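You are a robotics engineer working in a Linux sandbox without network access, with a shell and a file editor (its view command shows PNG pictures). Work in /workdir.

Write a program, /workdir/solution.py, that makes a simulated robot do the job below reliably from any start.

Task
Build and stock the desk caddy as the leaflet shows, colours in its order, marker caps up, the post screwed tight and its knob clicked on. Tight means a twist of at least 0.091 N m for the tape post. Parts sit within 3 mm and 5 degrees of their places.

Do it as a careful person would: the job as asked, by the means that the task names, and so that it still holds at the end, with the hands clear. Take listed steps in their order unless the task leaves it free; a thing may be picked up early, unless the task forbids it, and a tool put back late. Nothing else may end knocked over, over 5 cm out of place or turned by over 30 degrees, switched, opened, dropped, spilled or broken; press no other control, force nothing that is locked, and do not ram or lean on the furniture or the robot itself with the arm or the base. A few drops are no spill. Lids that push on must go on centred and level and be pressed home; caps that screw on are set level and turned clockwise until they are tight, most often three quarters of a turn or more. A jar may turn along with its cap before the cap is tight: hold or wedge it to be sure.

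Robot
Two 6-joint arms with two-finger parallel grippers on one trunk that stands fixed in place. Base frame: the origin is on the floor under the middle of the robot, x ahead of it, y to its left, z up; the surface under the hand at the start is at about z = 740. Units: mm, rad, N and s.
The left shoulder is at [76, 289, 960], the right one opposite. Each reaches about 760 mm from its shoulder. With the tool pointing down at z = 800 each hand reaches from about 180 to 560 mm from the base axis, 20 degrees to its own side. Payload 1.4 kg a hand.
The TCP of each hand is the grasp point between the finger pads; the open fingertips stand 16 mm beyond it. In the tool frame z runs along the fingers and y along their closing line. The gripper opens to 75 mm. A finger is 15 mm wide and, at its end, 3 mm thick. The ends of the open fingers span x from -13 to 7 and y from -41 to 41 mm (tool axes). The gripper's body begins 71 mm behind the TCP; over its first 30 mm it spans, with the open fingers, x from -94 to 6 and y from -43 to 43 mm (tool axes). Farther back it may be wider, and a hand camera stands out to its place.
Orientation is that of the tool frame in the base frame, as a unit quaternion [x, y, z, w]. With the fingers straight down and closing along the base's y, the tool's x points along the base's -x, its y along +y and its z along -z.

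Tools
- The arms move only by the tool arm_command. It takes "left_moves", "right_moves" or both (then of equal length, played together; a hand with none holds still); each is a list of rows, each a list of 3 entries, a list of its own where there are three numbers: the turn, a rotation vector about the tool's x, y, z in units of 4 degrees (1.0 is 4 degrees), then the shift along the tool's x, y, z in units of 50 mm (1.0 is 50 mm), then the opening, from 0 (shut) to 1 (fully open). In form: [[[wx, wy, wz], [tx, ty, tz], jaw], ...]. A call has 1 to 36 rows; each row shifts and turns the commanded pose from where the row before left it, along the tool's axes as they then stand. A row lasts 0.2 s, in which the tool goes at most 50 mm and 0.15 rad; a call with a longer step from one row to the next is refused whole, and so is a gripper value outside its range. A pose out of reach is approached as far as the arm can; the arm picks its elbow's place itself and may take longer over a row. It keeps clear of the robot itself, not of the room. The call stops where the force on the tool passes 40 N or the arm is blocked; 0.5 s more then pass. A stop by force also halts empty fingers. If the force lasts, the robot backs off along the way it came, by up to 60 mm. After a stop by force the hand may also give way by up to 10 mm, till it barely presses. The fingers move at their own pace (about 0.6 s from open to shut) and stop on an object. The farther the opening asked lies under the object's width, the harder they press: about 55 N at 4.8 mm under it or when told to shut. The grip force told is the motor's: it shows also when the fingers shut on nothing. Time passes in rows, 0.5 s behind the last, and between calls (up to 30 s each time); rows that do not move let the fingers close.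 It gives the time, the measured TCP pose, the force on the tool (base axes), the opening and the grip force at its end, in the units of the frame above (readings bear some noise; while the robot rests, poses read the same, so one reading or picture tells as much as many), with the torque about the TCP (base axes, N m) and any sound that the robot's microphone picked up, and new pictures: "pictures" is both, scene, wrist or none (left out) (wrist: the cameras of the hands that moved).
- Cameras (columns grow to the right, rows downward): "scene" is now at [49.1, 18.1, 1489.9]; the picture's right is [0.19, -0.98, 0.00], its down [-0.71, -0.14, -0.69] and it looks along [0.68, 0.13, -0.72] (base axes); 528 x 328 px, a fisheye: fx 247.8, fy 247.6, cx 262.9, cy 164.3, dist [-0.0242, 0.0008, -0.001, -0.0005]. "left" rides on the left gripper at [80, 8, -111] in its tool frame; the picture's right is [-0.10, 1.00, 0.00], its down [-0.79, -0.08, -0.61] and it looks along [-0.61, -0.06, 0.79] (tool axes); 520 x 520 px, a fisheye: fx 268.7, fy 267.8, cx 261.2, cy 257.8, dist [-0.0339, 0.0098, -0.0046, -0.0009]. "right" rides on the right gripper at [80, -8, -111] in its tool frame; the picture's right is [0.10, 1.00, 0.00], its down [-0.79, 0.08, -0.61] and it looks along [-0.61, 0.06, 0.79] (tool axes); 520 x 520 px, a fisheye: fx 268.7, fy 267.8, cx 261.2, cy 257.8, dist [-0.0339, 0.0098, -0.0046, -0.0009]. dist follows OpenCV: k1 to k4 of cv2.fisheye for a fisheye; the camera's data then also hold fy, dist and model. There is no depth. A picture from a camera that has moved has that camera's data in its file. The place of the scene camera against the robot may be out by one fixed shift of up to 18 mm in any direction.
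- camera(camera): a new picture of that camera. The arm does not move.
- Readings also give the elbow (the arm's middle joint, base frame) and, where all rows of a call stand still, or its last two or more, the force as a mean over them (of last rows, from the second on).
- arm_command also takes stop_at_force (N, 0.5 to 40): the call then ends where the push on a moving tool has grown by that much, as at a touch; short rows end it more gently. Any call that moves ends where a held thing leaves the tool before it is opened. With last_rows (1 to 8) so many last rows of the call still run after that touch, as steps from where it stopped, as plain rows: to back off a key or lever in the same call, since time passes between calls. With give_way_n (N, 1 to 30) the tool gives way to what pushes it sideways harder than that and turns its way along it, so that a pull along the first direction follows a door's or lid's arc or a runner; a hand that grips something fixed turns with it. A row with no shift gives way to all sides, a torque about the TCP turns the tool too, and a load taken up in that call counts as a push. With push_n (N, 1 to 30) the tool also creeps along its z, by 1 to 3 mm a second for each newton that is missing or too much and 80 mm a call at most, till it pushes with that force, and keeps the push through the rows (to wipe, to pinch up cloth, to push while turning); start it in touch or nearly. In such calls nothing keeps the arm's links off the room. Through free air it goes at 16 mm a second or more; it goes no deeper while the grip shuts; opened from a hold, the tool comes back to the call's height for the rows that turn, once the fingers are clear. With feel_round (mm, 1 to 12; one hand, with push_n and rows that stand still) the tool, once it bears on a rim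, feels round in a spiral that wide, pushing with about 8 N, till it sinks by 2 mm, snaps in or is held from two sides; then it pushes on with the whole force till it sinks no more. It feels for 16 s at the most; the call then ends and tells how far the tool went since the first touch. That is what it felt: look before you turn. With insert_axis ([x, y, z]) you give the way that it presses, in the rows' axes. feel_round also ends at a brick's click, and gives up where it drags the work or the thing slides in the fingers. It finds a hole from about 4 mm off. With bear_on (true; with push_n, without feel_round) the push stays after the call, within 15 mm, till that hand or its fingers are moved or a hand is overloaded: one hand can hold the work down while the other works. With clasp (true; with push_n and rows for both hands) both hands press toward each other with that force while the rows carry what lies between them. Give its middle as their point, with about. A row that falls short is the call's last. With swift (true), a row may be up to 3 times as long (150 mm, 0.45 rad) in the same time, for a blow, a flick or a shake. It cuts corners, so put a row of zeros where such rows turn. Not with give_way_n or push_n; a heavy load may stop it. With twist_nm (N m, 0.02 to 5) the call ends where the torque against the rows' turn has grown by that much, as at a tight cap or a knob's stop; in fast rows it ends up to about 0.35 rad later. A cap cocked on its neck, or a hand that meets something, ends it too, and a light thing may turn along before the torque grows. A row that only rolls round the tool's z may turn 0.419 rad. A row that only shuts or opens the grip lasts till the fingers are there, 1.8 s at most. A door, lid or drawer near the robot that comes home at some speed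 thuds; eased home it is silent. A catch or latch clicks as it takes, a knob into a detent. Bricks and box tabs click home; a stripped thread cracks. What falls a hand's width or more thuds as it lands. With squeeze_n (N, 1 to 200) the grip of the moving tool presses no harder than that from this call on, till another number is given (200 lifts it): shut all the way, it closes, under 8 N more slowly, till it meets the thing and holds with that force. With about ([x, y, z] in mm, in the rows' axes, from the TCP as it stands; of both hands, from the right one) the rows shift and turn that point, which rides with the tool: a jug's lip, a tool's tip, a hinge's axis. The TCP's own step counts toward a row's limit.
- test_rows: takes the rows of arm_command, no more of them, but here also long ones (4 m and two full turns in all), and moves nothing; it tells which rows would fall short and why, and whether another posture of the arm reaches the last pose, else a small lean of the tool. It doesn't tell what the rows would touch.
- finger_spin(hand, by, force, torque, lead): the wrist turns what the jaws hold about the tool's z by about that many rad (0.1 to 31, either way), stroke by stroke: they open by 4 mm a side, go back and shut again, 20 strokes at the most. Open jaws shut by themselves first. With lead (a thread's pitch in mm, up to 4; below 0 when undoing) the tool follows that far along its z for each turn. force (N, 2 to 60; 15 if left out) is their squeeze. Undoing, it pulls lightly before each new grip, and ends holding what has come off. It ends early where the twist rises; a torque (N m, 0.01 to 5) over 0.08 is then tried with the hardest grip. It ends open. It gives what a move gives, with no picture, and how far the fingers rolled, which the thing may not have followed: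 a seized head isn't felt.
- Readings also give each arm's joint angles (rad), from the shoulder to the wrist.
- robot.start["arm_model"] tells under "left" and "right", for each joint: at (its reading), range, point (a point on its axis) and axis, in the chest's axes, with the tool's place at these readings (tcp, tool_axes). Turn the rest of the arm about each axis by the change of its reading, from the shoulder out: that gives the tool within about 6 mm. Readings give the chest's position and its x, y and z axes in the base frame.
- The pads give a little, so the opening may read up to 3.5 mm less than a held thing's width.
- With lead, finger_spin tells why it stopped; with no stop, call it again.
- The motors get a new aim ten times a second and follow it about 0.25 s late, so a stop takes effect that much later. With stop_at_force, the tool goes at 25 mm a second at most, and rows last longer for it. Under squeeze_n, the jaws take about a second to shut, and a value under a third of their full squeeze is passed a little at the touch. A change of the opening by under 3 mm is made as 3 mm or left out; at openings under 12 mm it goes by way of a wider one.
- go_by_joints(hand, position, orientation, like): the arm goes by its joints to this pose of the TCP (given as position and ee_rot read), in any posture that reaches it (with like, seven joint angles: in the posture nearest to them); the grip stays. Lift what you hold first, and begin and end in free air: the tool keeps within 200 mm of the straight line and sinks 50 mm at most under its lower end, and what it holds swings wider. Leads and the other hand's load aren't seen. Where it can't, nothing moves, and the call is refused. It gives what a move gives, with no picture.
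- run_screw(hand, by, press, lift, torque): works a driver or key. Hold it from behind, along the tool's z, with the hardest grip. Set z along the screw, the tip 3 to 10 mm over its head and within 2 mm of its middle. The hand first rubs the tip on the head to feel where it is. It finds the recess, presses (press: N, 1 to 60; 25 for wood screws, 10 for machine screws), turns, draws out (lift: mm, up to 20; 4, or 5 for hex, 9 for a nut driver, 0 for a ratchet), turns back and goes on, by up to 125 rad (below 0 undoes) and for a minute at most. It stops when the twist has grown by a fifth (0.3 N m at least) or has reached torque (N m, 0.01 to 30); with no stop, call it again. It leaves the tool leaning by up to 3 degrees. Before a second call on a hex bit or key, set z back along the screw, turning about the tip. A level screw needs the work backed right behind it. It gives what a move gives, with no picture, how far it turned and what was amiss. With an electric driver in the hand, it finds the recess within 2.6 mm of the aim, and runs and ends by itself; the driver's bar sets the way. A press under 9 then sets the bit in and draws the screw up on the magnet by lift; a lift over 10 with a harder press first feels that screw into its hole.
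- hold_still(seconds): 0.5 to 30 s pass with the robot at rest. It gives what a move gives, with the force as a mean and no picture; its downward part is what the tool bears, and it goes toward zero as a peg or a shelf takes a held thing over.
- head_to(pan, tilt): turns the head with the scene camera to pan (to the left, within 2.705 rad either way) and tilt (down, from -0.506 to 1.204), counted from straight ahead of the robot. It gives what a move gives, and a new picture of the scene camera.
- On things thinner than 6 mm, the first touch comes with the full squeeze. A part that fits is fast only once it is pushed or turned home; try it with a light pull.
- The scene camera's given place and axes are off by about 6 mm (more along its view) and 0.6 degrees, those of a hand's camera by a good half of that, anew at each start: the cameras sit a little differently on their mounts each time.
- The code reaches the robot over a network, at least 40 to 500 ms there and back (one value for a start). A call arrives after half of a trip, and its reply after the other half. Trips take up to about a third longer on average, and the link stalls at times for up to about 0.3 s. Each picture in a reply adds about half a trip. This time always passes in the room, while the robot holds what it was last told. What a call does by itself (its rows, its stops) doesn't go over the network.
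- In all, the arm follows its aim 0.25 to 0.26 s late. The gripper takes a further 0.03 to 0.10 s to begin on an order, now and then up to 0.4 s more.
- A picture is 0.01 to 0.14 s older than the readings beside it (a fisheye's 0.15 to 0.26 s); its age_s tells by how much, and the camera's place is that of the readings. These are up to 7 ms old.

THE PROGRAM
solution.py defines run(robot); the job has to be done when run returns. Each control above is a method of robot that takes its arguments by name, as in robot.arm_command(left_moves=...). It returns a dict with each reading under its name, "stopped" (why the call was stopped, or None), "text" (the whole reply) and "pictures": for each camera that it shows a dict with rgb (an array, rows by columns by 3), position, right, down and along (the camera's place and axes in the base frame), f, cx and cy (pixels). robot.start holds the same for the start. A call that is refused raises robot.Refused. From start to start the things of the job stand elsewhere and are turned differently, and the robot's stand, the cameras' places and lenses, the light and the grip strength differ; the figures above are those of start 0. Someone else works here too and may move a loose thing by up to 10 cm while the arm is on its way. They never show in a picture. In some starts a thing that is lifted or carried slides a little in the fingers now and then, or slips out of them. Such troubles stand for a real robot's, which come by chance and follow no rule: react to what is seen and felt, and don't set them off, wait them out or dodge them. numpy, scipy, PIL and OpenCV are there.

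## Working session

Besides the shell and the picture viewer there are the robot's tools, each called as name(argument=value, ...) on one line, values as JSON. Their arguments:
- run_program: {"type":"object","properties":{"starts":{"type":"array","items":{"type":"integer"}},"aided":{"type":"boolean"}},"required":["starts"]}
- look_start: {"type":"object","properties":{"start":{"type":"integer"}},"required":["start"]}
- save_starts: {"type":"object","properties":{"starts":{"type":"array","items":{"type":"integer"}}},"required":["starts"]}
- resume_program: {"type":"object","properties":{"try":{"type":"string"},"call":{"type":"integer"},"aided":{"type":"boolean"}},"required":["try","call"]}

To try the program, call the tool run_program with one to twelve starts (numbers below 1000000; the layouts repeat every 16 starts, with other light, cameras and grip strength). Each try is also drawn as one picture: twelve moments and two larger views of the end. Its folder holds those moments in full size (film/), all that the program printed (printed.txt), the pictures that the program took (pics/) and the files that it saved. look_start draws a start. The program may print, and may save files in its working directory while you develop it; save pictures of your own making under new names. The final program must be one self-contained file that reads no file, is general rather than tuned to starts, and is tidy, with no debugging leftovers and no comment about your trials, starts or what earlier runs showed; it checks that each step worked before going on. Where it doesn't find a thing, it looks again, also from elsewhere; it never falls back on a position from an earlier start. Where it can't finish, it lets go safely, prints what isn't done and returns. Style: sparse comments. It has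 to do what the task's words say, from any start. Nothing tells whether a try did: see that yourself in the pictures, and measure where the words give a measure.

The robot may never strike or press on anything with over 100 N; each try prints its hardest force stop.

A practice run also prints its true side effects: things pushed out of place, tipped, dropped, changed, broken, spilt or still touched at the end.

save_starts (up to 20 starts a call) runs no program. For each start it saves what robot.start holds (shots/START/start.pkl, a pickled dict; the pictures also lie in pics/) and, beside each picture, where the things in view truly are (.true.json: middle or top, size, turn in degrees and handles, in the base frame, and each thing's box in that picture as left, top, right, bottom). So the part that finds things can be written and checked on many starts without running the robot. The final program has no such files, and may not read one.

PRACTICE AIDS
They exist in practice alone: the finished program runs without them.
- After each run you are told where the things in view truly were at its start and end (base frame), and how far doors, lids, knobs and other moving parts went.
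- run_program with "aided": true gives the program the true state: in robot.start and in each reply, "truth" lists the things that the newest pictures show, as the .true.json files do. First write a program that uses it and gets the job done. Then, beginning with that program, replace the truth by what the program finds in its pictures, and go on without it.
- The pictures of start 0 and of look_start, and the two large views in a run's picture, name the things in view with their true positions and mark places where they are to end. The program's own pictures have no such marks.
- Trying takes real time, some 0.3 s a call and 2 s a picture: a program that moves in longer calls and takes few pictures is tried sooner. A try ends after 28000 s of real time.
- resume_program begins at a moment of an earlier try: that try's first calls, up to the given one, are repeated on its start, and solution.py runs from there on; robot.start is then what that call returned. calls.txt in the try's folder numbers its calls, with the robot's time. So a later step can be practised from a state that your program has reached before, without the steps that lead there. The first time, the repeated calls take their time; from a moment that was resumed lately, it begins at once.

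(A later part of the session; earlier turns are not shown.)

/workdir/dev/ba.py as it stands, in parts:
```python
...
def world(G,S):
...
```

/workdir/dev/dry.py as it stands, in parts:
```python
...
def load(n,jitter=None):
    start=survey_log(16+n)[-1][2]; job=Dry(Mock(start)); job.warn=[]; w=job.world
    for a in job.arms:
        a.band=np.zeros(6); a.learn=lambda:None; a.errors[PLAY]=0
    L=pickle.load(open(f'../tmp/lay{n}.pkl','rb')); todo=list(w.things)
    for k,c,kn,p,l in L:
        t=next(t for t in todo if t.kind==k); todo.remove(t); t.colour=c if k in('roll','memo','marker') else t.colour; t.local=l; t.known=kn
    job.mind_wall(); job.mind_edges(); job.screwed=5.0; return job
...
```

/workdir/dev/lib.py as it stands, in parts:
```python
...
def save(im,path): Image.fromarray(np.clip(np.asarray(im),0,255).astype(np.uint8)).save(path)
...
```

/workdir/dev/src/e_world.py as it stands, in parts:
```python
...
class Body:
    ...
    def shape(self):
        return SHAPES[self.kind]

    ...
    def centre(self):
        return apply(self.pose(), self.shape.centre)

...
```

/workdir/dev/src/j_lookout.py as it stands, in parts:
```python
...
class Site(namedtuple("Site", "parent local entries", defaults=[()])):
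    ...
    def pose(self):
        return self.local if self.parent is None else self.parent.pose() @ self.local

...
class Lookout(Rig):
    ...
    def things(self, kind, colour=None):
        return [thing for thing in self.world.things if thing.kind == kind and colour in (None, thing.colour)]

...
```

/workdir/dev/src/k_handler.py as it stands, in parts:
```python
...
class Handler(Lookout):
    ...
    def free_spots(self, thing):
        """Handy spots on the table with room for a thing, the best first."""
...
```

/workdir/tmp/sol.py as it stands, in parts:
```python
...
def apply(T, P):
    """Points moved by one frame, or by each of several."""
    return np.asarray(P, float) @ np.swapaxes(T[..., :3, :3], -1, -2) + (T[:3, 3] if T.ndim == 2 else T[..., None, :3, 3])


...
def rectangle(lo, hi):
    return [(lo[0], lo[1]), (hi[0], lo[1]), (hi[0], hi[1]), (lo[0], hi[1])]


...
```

```bash
cd /workdir; cat dev/src/k_handler.py
```

```text
# ---------------------------------------------------------------- taking, carrying and setting down

SQUEEZE = {"long wall": 200, "cross wall": 200, "plate": 30, "post": 200, "knob": 200, "roll": 15, "memo": 15, "marker": 40}
SPARE, LEEWAY, OVER, HOVER = 12.0, {"memo": 2, "marker": 2, "post": 4}, 4.0, 14.0
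WAYS, ROCKING = {"x": np.array([1, 0.35, 0]), "y": np.array([0.35, 1, 0]), "xy": np.array([1, 1, 0])}, {"plate": 4 * DEG}
GRIP_PLAY = np.array([1, 0.15, 1, 0.25 * DEG, 1.5 * DEG, 0.25 * DEG])
SLIDING = GRIP_PLAY * (1, 0, 1, 0, 1, 0)
Plan = namedtuple("Plan", "score grasp arm thing stopover takes", defaults=[None, None])


def circling(radii):
    return np.resize(spokes(8), (len(radii), 3)) * radii[:, None]


class Handler(Lookout):
    def lift_of(self, thing):
        """How far a thing has to be lifted to be free."""
        P = Obstacles(self.arms[0], [thing], other_arm=False).points
        around = cKDTree(apply(thing.pose(), thing.shape.skin)[:, :2]).query(P[:, :2], distance_upper_bound=3)[0] < 3
        return 28 + np.clip(P[around, 2].max(initial=0) - thing.lowest(), 0, 80)

    def source(self, arm, thing):
        return Station(arm, thing, thing.pose(), self.lift_of(thing))

    def target(self, arm, thing, site):
        return Station(arm, thing, site.pose(), site.top + OVER + HOVER, SPARE)

    def free_spots(self, thing):
        """Handy spots on the table with room for a thing, the best first."""
        obstacles = Obstacles(self.arms[0], thing.family(), other_arm=False).points
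        spots = np.clip(grid(np.arange(270, 520, 30), np.arange(-440, 441, 40)), *self.table)
        room = cKDTree(obstacles[obstacles[:, 2] < TABLE + 100, :2]).query(spots)[0] - thing.shape.radius
        merit = np.minimum(room, 70) - 0.2 * np.abs(np.min([norm(spots - shoulder(side)[:2]) for side in (1, -1)], 0) - 320)
        merit[room < 20] = -np.inf
        for _ in range(8):
            if merit.max() > -np.inf:
                spot = spots[np.argmax(merit)]
                merit[norm(spots - spot) < 90] = -np.inf
                yield spot

    def stopovers(self, thing):
        """Free places where a thing can stand to be taken anew."""
        if thing.kind in RACKS:
            others = cKDTree(np.concatenate([apply(t.pose(), t.shape.skin) for t in self.world.things if t.kind in RACKS and t is not thing]))
            return [site for site in self.berths[thing.kind] if others.query(apply(site.pose(), thing.shape.skin))[0].min() > 10]
        return [Site(None, flat(*spot, 0, turn) @ rest) for spot in self.free_spots(thing) for rest, turns in USUAL_RESTS[thing.kind]
                for turn in np.arange(0, max(turns[-1] - 0.01, 0.01), np.pi / 4)]

    def plans(self, things, site):
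        """Ways to get one of some like things to a site, the plainest first: in one go, by a stopover, from hand to hand."""
        kind, loaded = things[0].kind, [arm for arm in self.arms if arm.held in things]
        targets = {arm: self.target(arm, things[0], site) for arm in self.arms}
        sources = [self.source(arm, thing) for arm, thing in product(self.arms, () if loaded else things)]
        direct = [Plan(*best_grasp([source, targets[source.arm]], GRASPS[kind]), source.arm, source.thing) for source in sources]
        yield [plan for plan in direct if plan.score > 0.6]
        ends = {arm: target.priced(GRASPS[kind]) for arm, target in targets.items()}
        least = 0.6 + max((plan.score for plan in direct), default=-np.inf)
        for grasps in (GRASPS[kind], GRASPS[kind] + AWKWARD[kind]):
            starts = [(arm, arm.held, [self.hold_of(arm)]) for arm in loaded] + [(s.arm, s.thing, s.priced(grasps)) for s in sources]
            yield [plan for start in starts for plan in self.detours(*start, site, ends, least)]
            yield direct
        yield self.handovers(starts, ends)
        ways_on = [s for s in self.stopovers(things[0])[:12] if self.onward(things[0], s, ends) > -np.inf]
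        yield self.handovers(starts, {arm: sum((self.target(arm, things[0], s).priced(GRASPS[kind]) for s in ways_on), []) for arm in self.arms})

    def handovers(self, starts, takes):
        meetings = [(arm, thing, best_meeting(arm, thing, grasps, self.other(arm), takes[self.other(arm)])) for arm, thing, grasps in starts]
        return [Plan(meeting.score, meeting.given, arm, thing, None, takes[self.other(arm)]) for arm, thing, meeting in meetings if meeting]

    @staticmethod
    def onward(thing, stopover, ends, beat=-np.inf):
        """How well a thing can be taken from a stopover with one of the grasps that suit its site."""
        return max(best_grasp([Station(arm, thing, stopover.pose(), 28 + stopover.top)], grasps, beat)[0] for arm, grasps in ends.items())

    def plan(self, things, site):
        for plans in self.plans(things, site):
            if any(plan.grasp for plan in plans):
                return max(plans, key=lambda plan: plan.score)
        things[0].known = any(arm.held is things[0] for arm in self.arms)
        self.forget_mishaps()
        raise Trouble(f"no hand can bring the {things[0]}")

    def detours(self, arm, thing, grasps, site, ends, least):
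        """Ever better plans that lead to a stopover from where the thing can go on with some least score."""
        best, hope = -np.inf, max((1 - grasp.cost for takes in ends.values() for grasp in takes), default=-np.inf)
        stopovers = self.stopovers(thing) if grasps and hope > least else []
        ways = [norm(s.pose()[:2, 3] - [thing.pose()[:2, 3], site.pose()[:2, 3]]).sum() / 600 for s in stopovers]
        for way, stopover in sorted(zip(ways, stopovers), key=lambda pair: pair[0]):
            score, grasp = best_grasp([self.target(arm, thing, stopover)], grasps, best + way - hope)
            onward = self.onward(thing, stopover, ends, max(least, best + way - score)) if grasp else -np.inf
            if onward > least and score + onward - way > best:
                best = score + onward - way
                yield Plan(best, grasp, arm, thing, stopover)

    def hold_of(self, arm):
        return arm.grasp._replace(tool=inverse(arm.held.local), slack=3.5, cost=0.0)

    def fetch(self, things, site, afresh):
        """Gets one of some like things into a hand so that it can go to a site; gives the hand, and the site turned to suit it."""
        for attempt in range(6):
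            for arm in self.arms:
                reach = arm.held in things and (attempt or not afresh) and self.target(arm, arm.held, site).reach(self.hold_of(arm))
                if reach:
                    return arm, site.turned(reach.symmetry)
            _, grasp, arm, thing, stopover, takes = plan = self.plan(things, site)
            note("plan", thing, arm.name, plan.score, "lean", np.degrees(np.arccos(-grasp.tool[2, 2])), grasp.tool[:3, 3], stopover and stopover.pose()[:3, 3], "HANDOVER" * bool(takes))  #D
            if not arm.held:
                self.pick(arm, thing, grasp)
            if takes:
                self.hand_over(arm, takes)
            reach = stopover and self.target(arm, thing, stopover).reach(self.hold_of(arm))
            if reach:
                self.lower(arm, stopover.turned(reach.symmetry))
                self.release(arm, stopover.turned(reach.symmetry))
        raise Trouble(f"the {things[0]} can't be had the right way")

    def hand_over(self, giver, grasps):
        """Passes a thing to the other hand, which takes it with one of some grasps."""
        thing, taker = giver.held, self.other(giver)
        meeting = best_meeting(giver, thing, [self.hold_of(giver)], taker, grasps)
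        if not meeting:
            raise Trouble(f"the {thing} can't be passed on")
        self.travel(giver, meeting.pose @ inverse(thing.local))
        self.loosen_grip(giver, 2)
        self.watch_load(giver, self.look(giver))
        thing.local, taker.jaw = thing.local @ meeting.symmetry, meeting.taken.opening
        tool = thing.pose() @ meeting.taken.tool
        self.travel(taker, tool @ frame(-BACK_OFF * Z), alone=False)
        self.grab(taker, thing, meeting.taken, -tool[:3, 2], 0.2)
        giver.held = None
        self.set_jaw(giver, giver.grasp.opening)
        self.line(giver, giver.pose() @ frame(-BACK_OFF * Z), 8)
        self.loosen_grip(taker, 3)
        self.watch_load(taker, self.look(taker))
        note("  taken", thing.match, "width", taker.width, twist(thing.local @ meeting.taken.tool) / loose(1, 1, 1, 1))  #D

    def sight(self, arm, thing, spread):
        """Checks in a new picture where a thing is."""
        root = thing.root()
        root.loosen(spread)
        picture = self.look(arm)
        for body, wider in ((root, loose(10, 1, 0, 8)), (thing, loose(2, 2, 4, 2)))[:1 + (thing.kind in GRASPS)]:
            if not seen(thing):
                self.world.seek(picture, body, wider)
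        note("  sight", thing, thing.match)  #D
        if not seen(thing):
            lost = thing if seen(root) else root
            lost.known = root.parent is not None
            raise Trouble(f"the {lost} is not where it was")
        return picture

    def watch_load(self, arm, picture):
        """Finds a held thing anew if it has slid in the fingers."""
        thing, before = arm.held, arm.held.local
        for scale in (3, 10):
            if thing.match and not thing.match.fits:
                self.world.seek(picture, thing, scale * SLIDING + 2 * GRIP_PLAY, PAD, 0.85)
                note("  seek load", scale, thing.match, twist(thing.local @ inverse(before)) / loose(1, 1, 1, 1))  #D
        slide = twist(thing.local @ inverse(before))
        if norm(slide[:3]) > 5 or norm(slide[3:]) > 6 * DEG:
            raise Trouble(f"the {thing} has slid in the fingers")

    def second_look(self, arm):
        """Shows a held thing to the other hand: a turn between the pads is seen far better from the side."""
        thing, before = arm.held, arm.held.local
        self.travel(arm, tool_pose(arm.side, *SHOWING))
        for viewer, tool in self.views(thing.centre(), 1, arm.pose()[:3, 1]):
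            viewer.jaw = FULL_OPENING
            self.travel(viewer, tool, alone=False)
            thing.loosen(4 * SLIDING, PAD)
            picture = self.look(viewer)
            if not seen(thing):
                self.world.seek(picture, thing, 12 * SLIDING, PAD)
            note("  second look", thing.match, twist(thing.local @ inverse(before)) / loose(1, 1, 1, 1))  #D

    def pick(self, arm, thing, grasp):
        lift, reach = self.lift_of(thing), self.source(arm, thing).reach(grasp)
        thing.local, arm.jaw = thing.local @ reach.symmetry, grasp.opening
        self.travel(arm, shifted(reach.tool, lift * Z))
        self.grab(arm, thing, grasp, Z, 1)
        self.line(arm, shifted(arm.pose(), lift * Z), 8)
        self.loosen_grip(arm, 4 if grasp.skew.any() else 1.5)
        self.watch_load(arm, self.look(arm))
        note("  held", thing.match, "width", arm.width, twist(thing.local @ grasp.tool) / loose(1, 1, 1, 1))  #D

    def grab(self, arm, thing, grasp, away, doubt):
        """Closes in on a thing by sight, against a direction, and grips it."""
        self.sight(arm, thing, doubt * loose(4, 0.5, 0, 3))
        self.line(arm, shifted(thing.pose() @ before_shutting(grasp), 12 * away), 8)
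        self.sight(arm, thing, loose(0.7, 0.3, 0, 0.3))
        self.settle(arm, thing.pose() @ before_shutting(grasp))
        note("  at grasp", twist(inverse(thing.pose() @ grasp.tool) @ arm.pose()) / loose(1, 1, 1, 1))  #D
        self.shut_on(arm, thing, grasp)
        local = inverse(arm.pose()) @ thing.pose() @ before_shutting(grasp) @ inverse(grasp.tool)
        pad = apply(local, apply(grasp.tool, PAD))
        local = shifted(turned(local, np.cross(local[:3, :3] @ grasp.tool[:3, 1], Y), pad), -pad[1] * Y)
        thing.root().loosen(loose(2, 0, 0, 1.5))
        thing.put(arm, local, np.zeros(6))
        arm.held, arm.grasp = thing, grasp

    def shut_on(self, arm, thing, grasp):
        self.set_jaw(arm, 0, SQUEEZE[thing.kind])
        note("  width", arm.width, "grip", arm.grip)  #D
        if not -4.2 < arm.width - grasp.width < 2.5:
            self.set_jaw(arm, grasp.opening)
            thing.known = thing.root().parent is not None
            raise Trouble(f"the {thing} is not in the grip")

    def loosen_grip(self, arm, scale):
        """Allows for a held thing having slid and turned between the pads."""
        arm.held.loosen(scale * GRIP_PLAY, PAD)

    def guide(self, arm, site, offsets):
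        """Moves the held thing through poses that are given as offsets from its site."""
        if not self.trace(arm, site.off_by(np.array(offsets)) @ inverse(arm.held.local), free=False):
            raise Trouble(f"the {arm.held} has met something")

    def approach(self, arm, site, offset):
        """Brings the held thing to a pose over its site, by sight."""
        thing = arm.held
        self.travel(arm, site.off_by(shifted(offset, HOVER * Z)) @ inverse(thing.local))
        for scale in (1, 0.15):
            self.loosen_grip(arm, 2 * scale)
            self.watch_load(arm, self.sight(arm, site.parent, scale * loose(4, 1, 0.1, 3)) if site.parent else self.look(arm))
            note("  approach", thing.match, twist(inverse(offset) @ site.offset(arm.held)) / loose(1, 1, 1, 1), "grip", twist(thing.local @ arm.grasp.tool) / loose(1, 1, 1, 1))  #D
            self.line(arm, site.off_by(offset) @ inverse(thing.local), 6)
        note("  ready", twist(inverse(offset) @ site.offset(arm.held)) / loose(1, 1, 1, 1))  #D

    def report(self, arm, site, tag):  #D
        note("  " + tag, twist(site.offset(arm.held)) / loose(1, 1, 1, 1), "force", arm.force)  #D

    def descend(self, arm, site, height):
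        """Takes the held thing straight down to a height over its site, in stages, and wiggles it where it sticks."""
        now = site.offset(arm.held)[2, 3]
        for stage in np.array_split(np.append(np.arange(now - 4, height, -4), height), int(abs(now - height) / 22) + 1):
            wiggles = [circling(radius * np.sin(np.linspace(0.3, np.pi, 17))) + stage[-1] * Z for radius in (1.2, 2)]
            for offsets in [np.outer(stage, Z), *wiggles]:
                self.guide(arm, site, [frame(offset) for offset in offsets])
                note("  stage", stage[-1], site.offset(arm.held)[:3, 3], arm.force)  #D
                if site.offset(arm.held)[2, 3] < max(stage[-1], 0) + 5:
                    break
            else:
                raise Trouble(f"the {arm.held} is held up")

    def enter(self, arm, site, entry, way, stance=np.eye(4), point=np.zeros(3)):
        """Lowers a point of the held thing past a height, circling so that it finds its way; each try sets in at another spot."""
        def height():
            return (apply(site.offset(arm.held), point) - apply(stance, point))[2]
        swing, top = np.sin(np.linspace(0.3, np.pi, 17)), min(height(), entry + 2)
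        for k in range(14):
            if height() < entry - min(4, entry / 2):
                return
            offsets = WAYS[way] * (0.9 * np.sqrt(k) * spin(2, 2.4 * k) @ X + circling(min(1.3 + 0.2 * k, 2.6) * swing))
            tilts = -WAYS[way][[1, 0, 2]] * circling(ROCKING.get(arm.held.kind, 0) * (k > 0) * swing)
            poses = shifted(np.array([turned(stance, tilt, point) for tilt in tilts]), offsets + np.outer(np.linspace(top, entry - 8, 17), Z))
            self.guide(arm, site, np.r_[poses[[0, 0] * (k > 0)], poses])
            note("  entry", entry, apply(site.offset(arm.held), point) - apply(stance, point), arm.force)  #D
            top = max(height(), entry) + 2.5
        raise Trouble(f"the {arm.held} does not go in")

    def lower(self, arm, site, press=3.5):
        """Takes the held thing to a site and lowers it in."""
        self.approach(arm, site, frame((site.top + OVER) * Z))
        for entry, way in site.entries:
            if site.offset(arm.held)[2, 3] > entry + 7:
                self.descend(arm, site, entry + 2)
            self.enter(arm, site, entry, way)
        self.descend(arm, site, -press)
        self.report(arm, site, "down")  #D

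    def check_seat(self, arm, site):
        if site.parent:
            site.parent.loosen(loose(3, 0, 0, 1.5))
        self.loosen_grip(arm, 1.5)
        self.watch_load(arm, self.look(arm))
        self.report(arm, site, "seen")  #D
        if not site.holds(arm.held, 7, 5) or arm.held.match and not arm.held.match.fits and self.attempt < 4:
            raise Trouble(f"the {arm.held} does not sit right")

    def release(self, arm, site):
        thing = arm.held
        self.relax(arm)
        arm.held = None
        thing.put(site.parent, site.local, loose(1, 1.5, 1, 1) if site.parent else loose(1, 0.15, 0.1, 1))
        thing.root().loosen(loose(2, 0, 0, 1))
        self.set_jaw(arm, min(FULL_OPENING, arm.grasp.width + SPARE))
        self.line(arm, shifted(arm.pose(), 40 * Z), 8)
        try:
            self.sight(arm, thing, loose(0.5, 0, 0, 0.3))
        except Trouble:
            thing.known = False
            raise
        note("  released", twist(inverse(site.pose()) @ thing.pose()) / loose(1, 1, 1, 1))  #D

    def recover(self):
        """Takes the hands out of touch with whatever they were working on."""
        for arm in self.arms:
            if arm.pose()[2, 3] < TABLE + 210 and not self.is_aside(arm):
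                self.relax(arm)
                if not arm.held and not arm.jaw:
                    self.set_jaw(arm, min(FULL_OPENING, arm.width + 15))
                low = arm.held.lowest() if arm.held else arm.pose()[2, 3] - 16
                tools = np.array([shifted(arm.pose(), h * Z) for h in np.arange(0, max(TABLE + 100 - low, 20), 6)])
                self.trace(arm, tools[:1 + np.cumprod(ease(arm, tools[1:])[0] > -0.15).sum()], free=False)

    def let_go(self, arm, neatly):
        """Sets a held thing down wherever there is room."""
        for site in self.stopovers(arm.held) if neatly else ():
            reach = self.target(arm, arm.held, site).reach(self.hold_of(arm))
            if reach:
                self.lower(arm, site.turned(reach.symmetry))
                return self.release(arm, site.turned(reach.symmetry))
        self.lay_down(arm)

    def lay_down(self, arm):
        """Lowers a held thing, turned as it is, to the table at a free spot."""
        thing = arm.held
        for spot in self.free_spots(thing):
            for turn in SPINS[::3]:
                pose = turn @ thing.pose()
                P = apply(pose, thing.shape.points)
                pose = shifted(pose, np.append(spot - P[:, :2].mean(0), TABLE + 2 - P[:, 2].min()))
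                tool = pose @ inverse(thing.local)
                eases, qs = ease(arm, np.array([tool, shifted(tool, 40 * Z)]))
                if eases.min() > 0 and Obstacles(arm, other_arm=False).gaps(qs, hand_solids(FULL_OPENING)).min() > 0:
                    self.travel(arm, shifted(tool, 40 * Z))
                    self.line(arm, tool, 6, free=False)
                    arm.held, thing.parent, thing.local, thing.known = None, None, pose, False
                    self.set_jaw(arm, FULL_OPENING)
                    return self.line(arm, shifted(tool, 40 * Z), 8)
        raise Trouble(f"there is no place for the {thing}")
```

```bash
cd /workdir; cat dev/src/j_lookout.py; cat dev/dry.py
```

```text
# ---------------------------------------------------------------- keeping track of things

SURVEY = (((340, 430, 960), 10, 0, 0), ((470, 400, 960), -15, 22, 10), ((440, 170, 990), 15, 20, -10), ((330, 170, 950), -35, 0, 0))
LANDMARKS = ("leaflet", "base", "long rack", "cross rack", "marker rack", "plate")
LOOKOUTS = grid((300, 520), (-420, -140, 140, 420), [TABLE])
IN_RACK = loose(0.5, 0.1, 0.5, 0.3)
RACKS = {
    "long wall": ("long rack", "teal", grid([0], LONG_RACK, [RACK_FLOOR]), (11.3, "y")),
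    "cross wall": ("cross rack", "cream", grid([0], CROSS_RACK, [RACK_FLOOR]), (11.0, "xy")),
    "marker": ("marker rack", PALETTES["marker"], grid(MARKER_RACK, [0], [RACK_FLOOR]), (30.3, "xy")),
}


class Site(namedtuple("Site", "parent local entries", defaults=[()])):
    """A place for a thing, on another or on the table. Its entries are the heights over it at which the thing
    has to find its way in, each with the directions in which the fit is close."""

    @property
    def top(self):
        return self.entries[0][0] if self.entries else 0.0

    def pose(self):
        return self.local if self.parent is None else self.parent.pose() @ self.local

    def axes(self):
        return (np.eye(4) if self.parent is None else self.parent.pose()) @ frame(self.local[:3, 3])

    def off_by(self, offsets):
        """The poses of a thing that is off this place by some motions, given in upright axes."""
        return self.axes() @ offsets @ frame(R=self.local[:3, :3])

    def offset(self, thing):
        return inverse(self.axes()) @ thing.pose() @ frame(R=self.local[:3, :3].T)

    def raised(self, height):
        return Site(self.parent, shifted(self.local, height * Z), [(entry - height, way) for entry, way in self.entries])

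    def turned(self, symmetry):
        return self._replace(local=self.local @ symmetry)

    def error(self, thing):
        """How far a thing is from here, in mm and degrees."""
        offsets = inverse(self.pose() @ SYMMETRIES[thing.kind]) @ thing.pose()
        offset = offsets[np.argmax(offsets[:, 0, 0])]
        tilt = angle_between(offset[:3, 2], Z) if len(offsets) > 2 else norm(rotvec(offset[:3, :3]))
        return norm(apply(offset, thing.shape.centre) - thing.shape.centre), tilt / DEG

    def holds(self, thing, mm=3.0, degrees=5.0):
        return thing.known and np.all(np.less(self.error(thing), (mm, degrees)))


def seen(thing):
    """Whether the last picture shows a thing beyond doubt. Shade hides colours, but a groove has the edges of a wall."""
    match = thing.match
    if (match is None or match.share < 0.2) and any(seen(part) and part.match.count > 40 for part in thing.family()[1:]):
        return True
    return match is not None and match.fits and (match.colour > 0.08 or match.edges > 0.6 and thing.kind != "long wall")


class Lookout(Rig):
    def __init__(self, robot):
        super().__init__(robot)
        add, self.berths, self.table = self.world.add, {}, None
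        for kind, colour in (("leaflet", "white"), ("base", "wood"), ("plate", "wood"), ("post", "wood"), ("knob", "teal"),
                             *[("memo", PALETTES["memo"])] * 2, *[("roll", PALETTES["roll"] + ("grey",))] * 4):
            add(kind, colour)
        for kind, (rack, colour, places, entry) in RACKS.items():
            rack = add(rack, "grey")
            self.berths[kind] = [Site(rack, frame(place) @ turn, [entry]) for place in places for turn in SPINS[::12 if kind == "long wall" else 24]]
            for place in places:
                add(kind, colour, rack, frame(place), IN_RACK)
        self.base, rack = self.things("base")[0], self.things("long rack")[0]
        self.berths["cross wall"] += [Site(rack, frame(place), [(11.3, "y")]) for place in grid((-50, 50), LONG_RACK, [RACK_FLOOR])]

    def things(self, kind, colour=None):
        return [thing for thing in self.world.things if thing.kind == kind and colour in (None, thing.colour)]

    def look(self, arm=None):
        picture = super().look(arm)
        for thing in self.world.things:
            if thing.parent is None and thing.match and thing.match.share > 0.7:
                thing.misses = 0 if thing.match.fits or thing.match.colour > 0.3 else thing.misses + 1
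                if thing.misses: note("    miss", thing, thing.match, thing.misses, "far", norm(thing.centre() - picture.eye))  #D
        return picture

    def survey(self):
        """Finds all things; gives the pictures taken."""
        for arm in self.arms:
            self.step_aside(arm)
        pictures = [self.look()]
        self.find_missing(pictures, LANDMARKS)
        self.world.look(pictures[0])
        self.mind_wall()
        for arm in self.arms:
            for view, arm.jaw in zip(SURVEY, (FULL_OPENING, 35, 35, FULL_OPENING)):
                self.travel(arm, tool_pose(arm.side, *view))
                pictures.append(self.look(arm))
            self.step_aside(arm)
        if not self.find_missing(pictures, USUAL_RESTS):
            pictures += [picture for point in LOOKOUTS for picture in self.inspect(point, 1)]
            if not self.find_missing(pictures, USUAL_RESTS):
                raise Trouble("not found: " + ", ".join(thing.kind for thing in self.world.things if not thing.known))
        self.mind_wall()
        self.mind_edges()
        for thing in self.world.things:
            self.tell_ends(thing, pictures)
        search = Search(self.world, pictures)
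        for kind, colours in PALETTES.items():
            search.name_colours(self.things(kind), colours)
        return pictures

    def mind_wall(self):
        """The leaflet's stand backs on the wall of the room."""
        leaflet = self.things("leaflet")[0]
        self.world.back_wall = leaflet.pose()[0, 3] + LEAFLET_DEPTH if leaflet.known else WORK_AREA[1][0] - 150

    def mind_edges(self):
        """The table is only known to reach as far as things rest on it."""
        places = [thing.centre()[:2] for thing in self.world.things]
        self.table = np.min(places, 0) + 10, np.max(places, 0) - 10

    def tell_ends(self, thing, pictures):
        """Makes sure which end is which of a long wall, or of the post where it lies."""
        if thing.kind == "long wall" or thing.kind == "post" and thing.pose()[2, 2] < 0.7:
            if not Search(self.world, pictures).face_right(thing):
                Search(self.world, pictures + self.inspect(thing.centre(), 4)).face_right(thing)

    def find_missing(self, pictures, kinds):
        search = Search(self.world, pictures)
        for kind in sorted(kinds, key=(LANDMARKS + ("memo", "knob", "post", "roll")).index):
            if not all(thing.known for thing in self.things(kind)):
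                search.find(self.things(kind))
                note("find", kind, np.array(search.last) * 100)  #D
        return all(thing.known for thing in self.world.things)

    def read_leaflet(self, pictures):
        """The order of the colours of each kind."""
        leaflet = self.things("leaflet")[0]
        for _ in range(3):
            search = Search(self.world, pictures)
            readings = {kind: search.read_order(leaflet, DRAWN[kind], colours) for kind, colours in PALETTES.items()}
            note("leaflet", readings)  #D
            if min(clearness for _, clearness in readings.values()) > 0.1:
                return {kind: order for kind, (order, _) in readings.items()}
            pictures = pictures + self.inspect(apply(leaflet.pose() @ LEAFLET_PLANE, (20, 90, 0)))
        raise Trouble("the leaflet can't be read")

    def keep_track(self):
        """Follows up loose things that no longer show where they were."""
        self.look()
        for thing in self.world.present():
            if thing.parent is None and thing.misses >= 2:
                thing.loosen(loose(4, 0, 0, 3))
                self.inspect(thing.centre(), 1)
                note("check", thing, thing.match)  #D
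                if not seen(thing):
                    try:
                        self.find_again(thing)
                    except Trouble:
                        thing.known, thing.misses = True, -1000

    def views(self, point, count, way=np.zeros(3)):
        """Free hands, and poses in which their cameras see a place from different sides, or along some way past the other hand."""
        turns = np.array([tool_pose(1, (0, 0, 0), yaw, lean) for yaw in range(-180, 180, 20) for lean in (0, 20, 40)])
        options = []
        for arm in self.arms:
            if not arm.held:
                eye = arm.camera.local[:3, 3]
                tools = np.concatenate([shifted(turns, point - turns[:, :3, :3] @ (eye + far * unit((-0.3, 0, 0.95)))) for far in (270, 340)])
                eases, qs = ease(arm, tools)
                use = np.flatnonzero((eases > 0.1) & (tools[:, 2, 3] > TABLE + 140) & (arm.mishaps_at(tools) == 0))
                gaps = Obstacles(arm, other_arm=way.any()).gaps(qs[use], hand_solids(FULL_OPENING)) if len(use) else []
                for i in use[np.greater(gaps, 20)]:
                    sight = point - apply(tools[i], eye)
                    merit = eases[i] - norm(sight) / 150 + 5 * abs(unit(sight) @ way) + 3 * in_view(arm, tools[i], point)
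                    options.append((merit, arm, tools[i], unit(sight)))
        chosen = []
        for _ in range(count if options else 0):
            chosen.append(max(options, key=lambda o: o[0] + 3 * min((norm(o[3] - c[3]) for c in chosen), default=0)))
        return sorted([view[1:3] for view in chosen], key=lambda view: view[0].side)

    def inspect(self, point, count=3):
        pictures = []
        for arm, tool in self.views(point, count):
            arm.jaw = FULL_OPENING
            self.travel(arm, tool)
            pictures.append(self.look(arm))
        return pictures

    def find_again(self, thing, sites=()):
        """Looks for a thing that is not where it was: first near there, then all over the table."""
        last = np.append(thing.centre()[:2], TABLE + 20)
        stuck = [site.raised(height).pose() for site in sites for height in np.arange(site.top, 0, -10)]
        stuck += [shifted(thing.pose(), (TABLE + height - thing.lowest()) * Z) for height in range(0, 81, 8)]
        sites = [*sites, *self.berths.get(thing.kind, [])]
        pictures, thing.known = [], False
        for points, area in (([last], (last[:2] - 150, last[:2] + 150)), (LOOKOUTS, WORK_AREA)):
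            for point in points:
                pictures += self.inspect(point, 3 if len(points) == 1 else 1)
            for arm in self.arms:
                self.step_aside(arm)
            pictures.append(self.look())
            search = Search(self.world, pictures)
            search.find_fallen(thing, area, [site.pose() for site in sites if site.parent.known], stuck)
            note("find again", thing, np.array(search.last), thing.known and thing.pose()[:3])  #D
            if thing.known:
                self.tell_ends(thing, pictures)
                for site in sites:
                    if site.holds(thing):
                        thing.put(site.parent, site.local, loose(1, 1.5, 1.5, 1.5))
                return
        raise Trouble(f"the {thing} is nowhere to be seen")
from lib import *
import lib,traceback
lib.record=lambda *a:None
class Mock:
    class Refused(Exception): pass
    def __init__(s,start):
        s.start=start; s.T={n:read_pose(start,n) for n in('left','right')}; s.w={'left':75.,'right':75.}; s.grip=10; s.rows=0; s.calls=0; s.hits=[]
    def reply(s):
        r={'stopped':None,'heard':'snap'}; s.calls+=1
        for n in s.T:
            r[n+'_position']=s.T[n][:3,3]; r[n+'_ee_rot']=Rotation.from_matrix(s.T[n][:3,:3]).as_quat(); r[n+'_gripper_width']=s.w[n]
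            r[n+'_force']=r[n+'_wrist_torque']=(0,0,0.6); r[n+'_grip_force']=0
        return r
    def go_by_joints(s,hand,position,orientation):
        s.T[hand]=frame(position,Rotation.from_quat(orientation).as_matrix()); return s.reply()
    def arm_command(s,**k):
        for n in s.T:
            for w,t,j in k.get(n+'_moves',[]):
                s.T[n]=s.T[n]@frame(np.array(t)*50,rot(np.array(w)*4*DEG,1.0)); s.w[n]=j*75 if j else s.grip; s.rows+=1
        return s.reply()
class Dry(Job):
    def look(s,arm=None): pass
    def sight(s,*a,**k): pass
    def check_seat(s,*a): pass
    def watch_load(s,*a): pass
    def shut_on(s,arm,thing,grasp): s.robot.grip=grasp.width-1; super().shut_on(arm,thing,grasp)
    def follow(s,arm,qs,free=True,newtons=0):
        e=ease(arm,arm.true_pose(np.array(qs)))[0].min()
        if e<-0.16: note('UNREACH',e,traceback.extract_stack()[-3].name); s.warn.append('U%.2f'%e)
        return super().follow(arm,qs,free,0)
def load(n,jitter=None):
    start=survey_log(16+n)[-1][2]; job=Dry(Mock(start)); job.warn=[]; w=job.world
    for a in job.arms:
        a.band=np.zeros(6); a.learn=lambda:None; a.errors[PLAY]=0
    L=pickle.load(open(f'../tmp/lay{n}.pkl','rb')); todo=list(w.things)
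    for k,c,kn,p,l in L:
        t=next(t for t in todo if t.kind==k); todo.remove(t); t.colour=c if k in('roll','memo','marker') else t.colour; t.local=l; t.known=kn
    job.mind_wall(); job.mind_edges(); job.screwed=5.0; return job
ORDER=dict(roll=("purple","orange","black","white"),memo=("yellow","pink"),marker=("red","blue","green"))
lib.checkpoint=lambda *a:None
def run(n,verbose=False,shake=None):
    job=load(n); out=[]; t0=time.time(); LOG['f']=sys.stdout if verbose else None
    if shake: shake(job)
    plan=job.plan
    def logged(*a,**k):
        p=plan(*a,**k); out.append('%s%s%.1f/%d%s'%(p.thing.kind[:2],p.arm.name[0].upper(),p.score,np.degrees(np.arccos(-p.grasp.tool[2,2])),'*'*bool(p.stopover)+'H'*bool(p.takes))); return p
    job.plan=logged
    for arm in job.arms: job.step_aside(arm)
    job.steps=job.list_steps(ORDER)
    for i,step in enumerate(job.steps):
        try:
            job.take_step(i)
        except Trouble as e:
            out.append('!!%s!!'%str(e).replace('no hand can bring the','NO').replace("can't be had the right way",'LOOP')); t=next(t for t in job.things(step.kind,step.colour) if t not in job.placed.values())
            for a in job.arms:
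                a.held=None; a.command=job.robot.T[a.name]=tool_pose(a.side,*ASIDE); a.read(job.robot.reply())
            t.put(job.base,step.site.local,np.zeros(6)); job.placed[i]=t
    try: job.check_caddy(); job.stand_clear()
    except Trouble as e: out.append('!!end %s'%e)
    print(n,'%.0fs'%(time.time()-t0),*[o for i,o in enumerate(out) if ('a' in sys.argv or o[0] in '!a' or '*' in o or float(o[3:].split('/')[0])<1.05) and '-3' not in o],*job.warn,flush=True)
if __name__=='__main__':
    os.chdir('/workdir/dev')
    for n in sys.argv[1:]:
        if n.isdigit(): run(int(n),'v' in sys.argv)
```

```bash
cd /workdir; cat dev/src/l_job.py; cat dev/shake.py; cat dev/dry16.sh
```

```text
# ---------------------------------------------------------------- the job

PLATE_X, PLATE_Z = GROOVE_X + (SLOTS[2] + SLOTS[3]) / 2, GROOVE_FLOOR + WALL_TOP - 6.3
POST_Z, THREAD = BASE_TOP - POST_FOOT, 4.3
Step = namedtuple("Step", "kind colour site insert slide", defaults=[0.0])
ATTEMPTS, FELT_HOME = 13, ("long wall", "knob")


class Job(Handler):
    def __init__(self, robot):
        super().__init__(robot)
        self.steps, self.placed = [], {}
        self.screwed, self.home = 0.0, set()

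    def run(self):
        try:
            self.prepare()
            checkpoint(self, 0)  #D
            self.build()
        except (Trouble, self.robot.Refused) as trouble:
            print("Giving up:", trouble)
        self.stand_clear()
        undone = [" ".join(filter(None, step[1::-1])) for i, step in enumerate(self.steps) if i not in self.placed]
        print("Not done: " + (", ".join(undone) or "everything") if undone or not self.steps else "The caddy is built and stocked.")

    def prepare(self):
        if self.steps: return  #D
        self.steps = self.list_steps(self.insist(self.read_leaflet, self.insist(self.survey)))

    def build(self):
        for _ in range(3):
            for i in range(len(self.steps)):
                if i not in self.placed:
                    self.insist(self.take_step, i)
                    checkpoint(self, i + 1)  #D
            self.insist(self.check_caddy)
            if len(self.placed) == len(self.steps):
                return

    def insist(self, task, *arguments):
        self.forget_mishaps()
        for self.attempt in range(ATTEMPTS):
            try:
                if self.attempt:
                    self.recover()
                return task(*arguments)
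            except Trouble as trouble:
                note("TROUBLE", trouble)  #D
                self.note_mishap()
                if self.attempt == ATTEMPTS - 1:
                    raise

    def stand_clear(self):
        def clear(arm):
            self.recover()
            if arm.held:
                self.let_go(arm, self.attempt < 2)
            self.step_aside(arm)
        for arm in self.arms:
            try:
                self.insist(clear, arm)
            except (Trouble, self.robot.Refused) as trouble:
                print(f"The {arm.name} hand is not clear:", trouble)

    def take_step(self, i):
        step = self.steps[i]
        things = [thing for thing in self.things(step.kind, step.colour) if thing not in self.placed.values()]
        for arm in self.arms:
            if arm.held:
                with suppress(Trouble):
                    self.second_look(arm)
            if arm.held and self.attempt == 8:
                self.lay_down(arm)
        if not any(arm.held for arm in self.arms):
            self.keep_track()
        for thing in [self.base] + [t.root() for t in things] + things:
            if not thing.known:
                self.find_again(thing, [step.site] * (thing in things))
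        there = [thing for thing in things if thing.parent is self.base and step.site.holds(thing, 3 + LEEWAY.get(step.kind, 0))]
        thing = there[0] if there and (step.kind not in FELT_HOME or there[0] in self.home) else self.install(step, things)
        if step.kind == "post":
            self.screw_tight(thing)
        self.placed[i] = thing

    def install(self, step, things):
        arm, site = self.fetch(things, step.site.raised(step.slide), afresh=self.attempt % 3 == 2)
        thing = arm.held
        self.home.discard(thing)
        step.insert(arm, site)
        self.home.add(thing)
        site = site.raised(-step.slide)
        self.release(arm, site)
        if not site.holds(thing, 3 + LEEWAY.get(thing.kind, 0)):
            raise Trouble(f"the {thing} does not sit right")
        return thing

    def check_caddy(self):
        """Looks at the caddy from several sides; what no view bears out counts as not placed."""
        doubts = {}
        for arm, tool in self.views(self.base.centre() + 40 * Z, 3):
            self.travel(arm, tool)
            self.sight(arm, self.base, loose(3, 0, 0, 2))
            for i, thing in self.placed.items():
                if thing.match and thing.match.share > 0.3:
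                    doubts[i] = doubts.get(i, True) and not thing.match.fits
            note("final", *[f"{thing.kind[:4]}:{thing.match.edges:.2f}/{thing.match.share:.1f}" for thing in self.placed.values() if thing.match])  #D
        note("doubts", [str(self.placed[i]) for i in doubts if doubts[i]])  #D
        for i in doubts:
            if doubts[i]:
                self.placed.pop(i).known = False
        note("errors", *[np.array(self.steps[i].site.error(thing)) for i, thing in self.placed.items()])  #D

    def corner_first(self, arm, site):
        """Sets one corner of a long wall into its groove, slides it to the end and lets the rest follow."""
        end = -np.sign(apply(inverse(arm.held.local), arm.camera.local[:3, 3])[0])
        depth, corner = site.top, 93.5 * end * X

        def cornered(inward, aside, height, tilt):
            return shifted(turned(np.eye(4), end * tilt * DEG * Y, corner), (-end * inward, aside, height))
        self.approach(arm, site, cornered(5, 0, depth + OVER, 3.5))
        # The camera sees the wall edge-on and tells its height poorly, so the corner feels for the base beside the groove.
        aside = -9 * np.sign(site.local[1, 3])
        self.guide(arm, site, [cornered(5, aside * t, depth + OVER, 3.5) for t in (0.4, 0.8, 1)]
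                   + [cornered(5, aside, depth + height, 3.5) for height in np.linspace(OVER, -7, 10)])
        error = (apply(site.offset(arm.held), corner) - corner)[2] - depth
        note("  touch", error, arm.force)  #D
        arm.held.local = shifted(arm.held.local, -error * arm.pose()[2, :3])
        self.guide(arm, site, [cornered(5, aside * t, depth + height, 3.5) for t, height in ((1, 0), (1, 3), (0.6, 3), (0.3, 3), (0.1, 3), (0, 2.5))])
        self.enter(arm, site, depth, "y", cornered(5, 0, 0, 3.5), corner)
        self.guide(arm, site, [cornered(inward, 0, -0.5, 3.5) for inward in np.linspace(4, -3.5, 7)]
                   + [cornered(-3.5 + 2.5 * t, 0.8 * np.sin(8 * np.pi * t), -3 * t, 3.5 * (1 - t)) for t in np.linspace(0, 1, 25)])
        self.report(arm, site, "level")  #D
        if site.offset(arm.held)[2, 3] > 2:
            raise Trouble("the long wall is not down in its groove")
        self.check_seat(arm, site)

    def straight_in(self, arm, site):
        self.lower(arm, site)
        self.check_seat(arm, site)

    def let_slide(self, arm, site):
        """For a thing whose seat lies too deep for the fingers: it slides the last bit down the post or between the walls."""
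        self.lower(arm, site, 2)
        self.line(arm, site.pose() @ inverse(arm.held.local), free=False)

    def click_on(self, arm, site):
        self.sounds = ""
        self.lower(arm, site, -2)
        q = arm.angles()
        for newtons in range(6, 48, 4):
            pressed = self.follow(arm, [q, q], False, newtons)
            self.report(arm, site, f"press {newtons}")  #D
            if "snap" in self.sounds or "click" in self.sounds:
                return
            if not pressed:
                break
        raise Trouble("the knob has not clicked")

    def stroke(self, arm, post, grasp, tools, piece, newtons, limit):
        """Grips the post, turns it till the twist passes a limit, lets go and turns back; gives the twists on the way."""
        foot, twists = post.pose()[:3, 3], []
        self.sync(arm)
        self.settle(arm, shifted(tools[0], foot))
        self.shut_on(arm, post, grasp)
        foot = np.append(foot[:2], (arm.pose() @ inverse(grasp.tool))[2, 3])
        self.trace(arm, shifted(tools[[0, 0]], foot), False, newtons)
        for i in range(1, len(tools), piece):
            self.trace(arm, shifted(tools[i:i + piece], foot), False, newtons)
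            twists.append(arm.torque[2])
            aside = (apply(arm.pose(), PAD) - foot) * (1, 1, 0)
            if twists[-1] > limit or norm(aside) > 6:
                break
        note("  twists", np.array(twists) * 100, "aside", aside, "force", arm.force)  #D
        self.screwed -= rotvec(tools[:i + piece][-1, :3, :3] @ tools[0, :3, :3].T)[2]
        self.relax(arm)
        self.set_jaw(arm, grasp.opening)
        self.trace(arm, shifted(tools[:i + piece][::-1], foot + aside))
        post.loosen(loose(0.1, 0.7, 0.1, 0))
        self.base.loosen(loose(0, 0, 0, 5), foot)
        self.sight(arm, self.base, loose(3, 0, 0, 1))
        return twists

    def screw_tight(self, post):
        """Turns the post till two strokes running meet a firm twist. Pressing down keeps the base from turning along."""
        arm, grasp, tools = best_arc(self.arms, post)
        note("arc", arm.name, "lean", np.degrees(np.arccos(-grasp.tool[2, 2])), len(tools))  #D
        arm.jaw = grasp.opening
        self.travel(arm, shifted(tools[0], post.pose()[:3, 3] + 32 * Z))
        self.sight(arm, self.base, loose(2, 0, 0, 1))
        free, firm = [0.08] * 3, 0
        for _ in range(60):
            limit = np.median(free) + 0.22
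            before = yaw_of(self.base.pose())  #D
            twists = self.stroke(arm, post, grasp, tools, *((1, 15) if self.screwed > 600 * DEG else (3, 4)), limit)
            note("  post", post.local[:3, 3], "base", self.base.pose()[:3, 3], "dragged", wrap(before - yaw_of(self.base.pose())) / DEG, "screwed", self.screwed / DEG)  #D
            free += twists[:-3]
            firm = firm + 1 if twists[-1] > limit and (not firm or len(twists) < 4) else 0
            if firm == 2 and self.screwed > 270 * DEG:
                return self.line(arm, shifted(arm.pose(), 40 * Z), 8)
            if firm == 2:
                while self.screwed > -90 * DEG:
                    self.stroke(arm, post, grasp, tools[::-1], len(tools), 2, np.inf)
                self.screwed = 0.0
                raise Trouble("the post was cocked")
        raise Trouble("the post does not get tight")

    def list_steps(self, order):
        def at(x, y, z, *entries, yaw=0.0):
            return Site(self.base, flat(x, y, z, yaw), entries)
        far_first = sorted((GROOVE_Y, -GROOVE_Y), key=lambda y: -apply(self.base.pose(), y * Y)[0])
        steps = [Step("long wall", None, at(GROOVE_X, y, GROOVE_FLOOR, (BASE_TOP - GROOVE_FLOOR, "y")), self.corner_first) for y in far_first]
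        steps += [Step("cross wall", None, at(GROOVE_X + x, 0, BASE_TOP, (50.8, "x"), (25.6, "y"), yaw=np.pi / 2), self.straight_in) for x in SLOTS]
        steps.append(Step("plate", None, at(PLATE_X, 0, PLATE_Z, (21.3, "x"), (6.3, "y")), self.straight_in))
        steps.append(Step("post", None, at(STUD_X, 0, POST_Z + THREAD, (10, "xy")), self.straight_in))
        for i, colour in enumerate(order["roll"]):
            z = BASE_TOP + i * ROLL_HEIGHT
            steps.append(Step("roll", colour, at(STUD_X, 0, z, (POST_Z + POST_LENGTH - z, "xy")), *[(self.straight_in,), (self.let_slide, ROLL_HEIGHT)][i == 0]))
        steps.append(Step("knob", None, at(STUD_X, 0, POST_Z + POST_LENGTH, (10.5, "xy")), self.click_on))
        for colour, a, b in zip(order["memo"], SLOTS, SLOTS[1:]):
            steps.append(Step("memo", colour, at(GROOVE_X + (a + b) / 2, 0, BASE_TOP, (65.8, "x"), (50.8, "y")), self.let_slide, 16.0))
        return steps + [Step("marker", colour, at(PLATE_X + x, 0, BASE_TOP, (60.5, "xy")), self.straight_in) for colour, x in zip(order["marker"], HOLES)]
from dry import *
import dry
def mk(seed):
    def shake(job):
        rng=np.random.default_rng(seed); b=job.base
        d=np.array([rng.uniform(4,14),rng.uniform(-10,10),0]); a=rng.choice((-1,1))*rng.uniform(2,6)*DEG
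        b.local=shifted(turned(b.local,a*Z,b.centre()),d)
        rel=job.release
        def release(arm,site):
            t=arm.held; rel(arm,site)
            if site.parent is b and t.kind in('memo','marker'): t.local=shifted(turned(t.local,rng.normal(size=3)*(1,1,0)*0.5*DEG,t.local[:3,3]),rng.uniform(-1.5,1.5,3)*(1,1,0))
        job.release=release
    return shake
for n in sys.argv[2:]: run(int(n),shake=mk(int(sys.argv[1])*16+int(n)))
export OMP_NUM_THREADS=1; cd /workdir/dev; (timeout 570 python dry.py $1 0 1 2 3 4 5 6 15 > ../tmp/o1 2>&1 &  timeout 570 python dry.py $1 7 8 9 10 11 12 13 14 > ../tmp/o2 2>&1; wait); cat ../tmp/o1 ../tmp/o2 | cut -c1-400
```

```bash
cd /workdir/dev; cat > _t.py <<'EOF'
from dry import *
from PIL import Image, ImageDraw
ims=[]
for n in (1,3,7,11):
    job=load(n); im=Image.new('RGB',(600,330),'white'); d=ImageDraw.Draw(im)
    def px(p): return (300-p[1]*0.5, 420-p[0]*0.5)
    for t in job.world.things:
        for p in apply(t.pose(),t.shape.skin)[::3]: d.point(px(p),fill='black')
    lo,hi=job.table; d.rectangle([px(hi),px(lo)],outline='red')
    pl=job.things('plate')[0]
    for s in job.free_spots(pl):
        x,y=px(s); d.ellipse([x-3,y-3,x+3,y+3],fill='blue')
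    x,y=px(pl.centre()); d.ellipse([x-3,y-3,x+3,y+3],fill='green')
    d.text((5,5),str(n)+' r=%.0f'%pl.shape.radius,fill='black'); ims.append(im)
    P=np.concatenate([apply(t.pose(),t.shape.skin) for t in job.world.things]); P=P[P[:,2]<TABLE+6]
    print(n,job.table,P[:,:2].min(0),P[:,:2].max(0))
W=Image.new('RGB',(1200,660))
for i,im in enumerate(ims): W.paste(im,(600*(i%2),330*(i//2)))
W.save('../tmp/a.png')
for n in range(16):
    job=load(n)
    P=np.concatenate([apply(t.pose(),t.shape.skin) for t in job.world.things]); P=P[P[:,2]<TABLE+6]
    print(n,np.round(job.table).ravel(),P[:,:2].min(0).round(),P[:,:2].max(0).round(),[len(list(job.free_spots(job.things(k)[0]))) for k in ('plate','post','memo','roll','knob')])
EOF
OMP_NUM_THREADS=1 python _t.py
```

```text
1 (array([ 302.87, -411.85]), array([718.85, 414.81])) [ 269.18 -442.85] [827.58 447.77]
3 (array([ 340.84, -370.95]), array([727.35, 459.93])) [ 295.92 -401.95] [835.34 491.63]
7 (array([ 304.94, -472.94]), array([706.92, 324.34])) [ 280.66 -501.54] [818.24 384.08]
11 (array([ 308.72, -439.28]), array([714.42, 329.88])) [ 275.58 -467.88] [825.48 382.64]
0 [ 266. -458.  635.  338.] [ 230. -489.] [741. 374.] [4, 4, 4, 6, 6]
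1 [ 303. -412.  719.  415.] [ 269. -443.] [828. 448.] [3, 5, 3, 8, 8]
2 [ 198. -511.  605.  308.] [ 167. -542.] [711. 342.] [2, 5, 2, 6, 8]
3 [ 341. -371.  727.  460.] [ 296. -402.] [835. 492.] [1, 4, 4, 6, 5]
4 [ 283. -352.  712.  375.] [ 252. -387.] [774. 405.] [1, 3, 2, 5, 5]
5 [ 249. -407.  701.  399.] [ 220. -436.] [813. 427.] [2, 6, 4, 8, 8]
6 [ 298. -291.  666.  449.] [ 250. -320.] [775. 503.] [1, 3, 2, 5, 7]
7 [ 305. -473.  707.  324.] [ 281. -502.] [818. 384.] [2, 3, 3, 8, 8]
8 [ 228. -385.  676.  336.] [ 197. -416.] [734. 399.] [1, 2, 0, 8, 8]
9 [ 249. -338.  681.  402.] [ 201. -369.] [787. 461.] [3, 4, 3, 8, 8]
10 [ 206. -346.  619.  405.] [ 185. -377.] [727. 438.] [1, 2, 1, 6, 7]
11 [ 309. -439.  714.  330.] [ 276. -468.] [825. 383.] [1, 3, 3, 8, 7]
12 [ 262. -303.  675.  474.] [ 223. -334.] [782. 524.] [1, 4, 4, 8, 8]
13 [ 293. -399.  676.  393.] [ 262. -430.] [788. 425.] [1, 2, 1, 5, 6]
14 [ 259. -323.  673.  401.] [ 237. -352.] [783. 454.] [2, 3, 3, 5, 4]
15 [ 220. -337.  610.  373.] [ 189. -366.] [717. 434.] [2, 2, 1, 4, 5]
```

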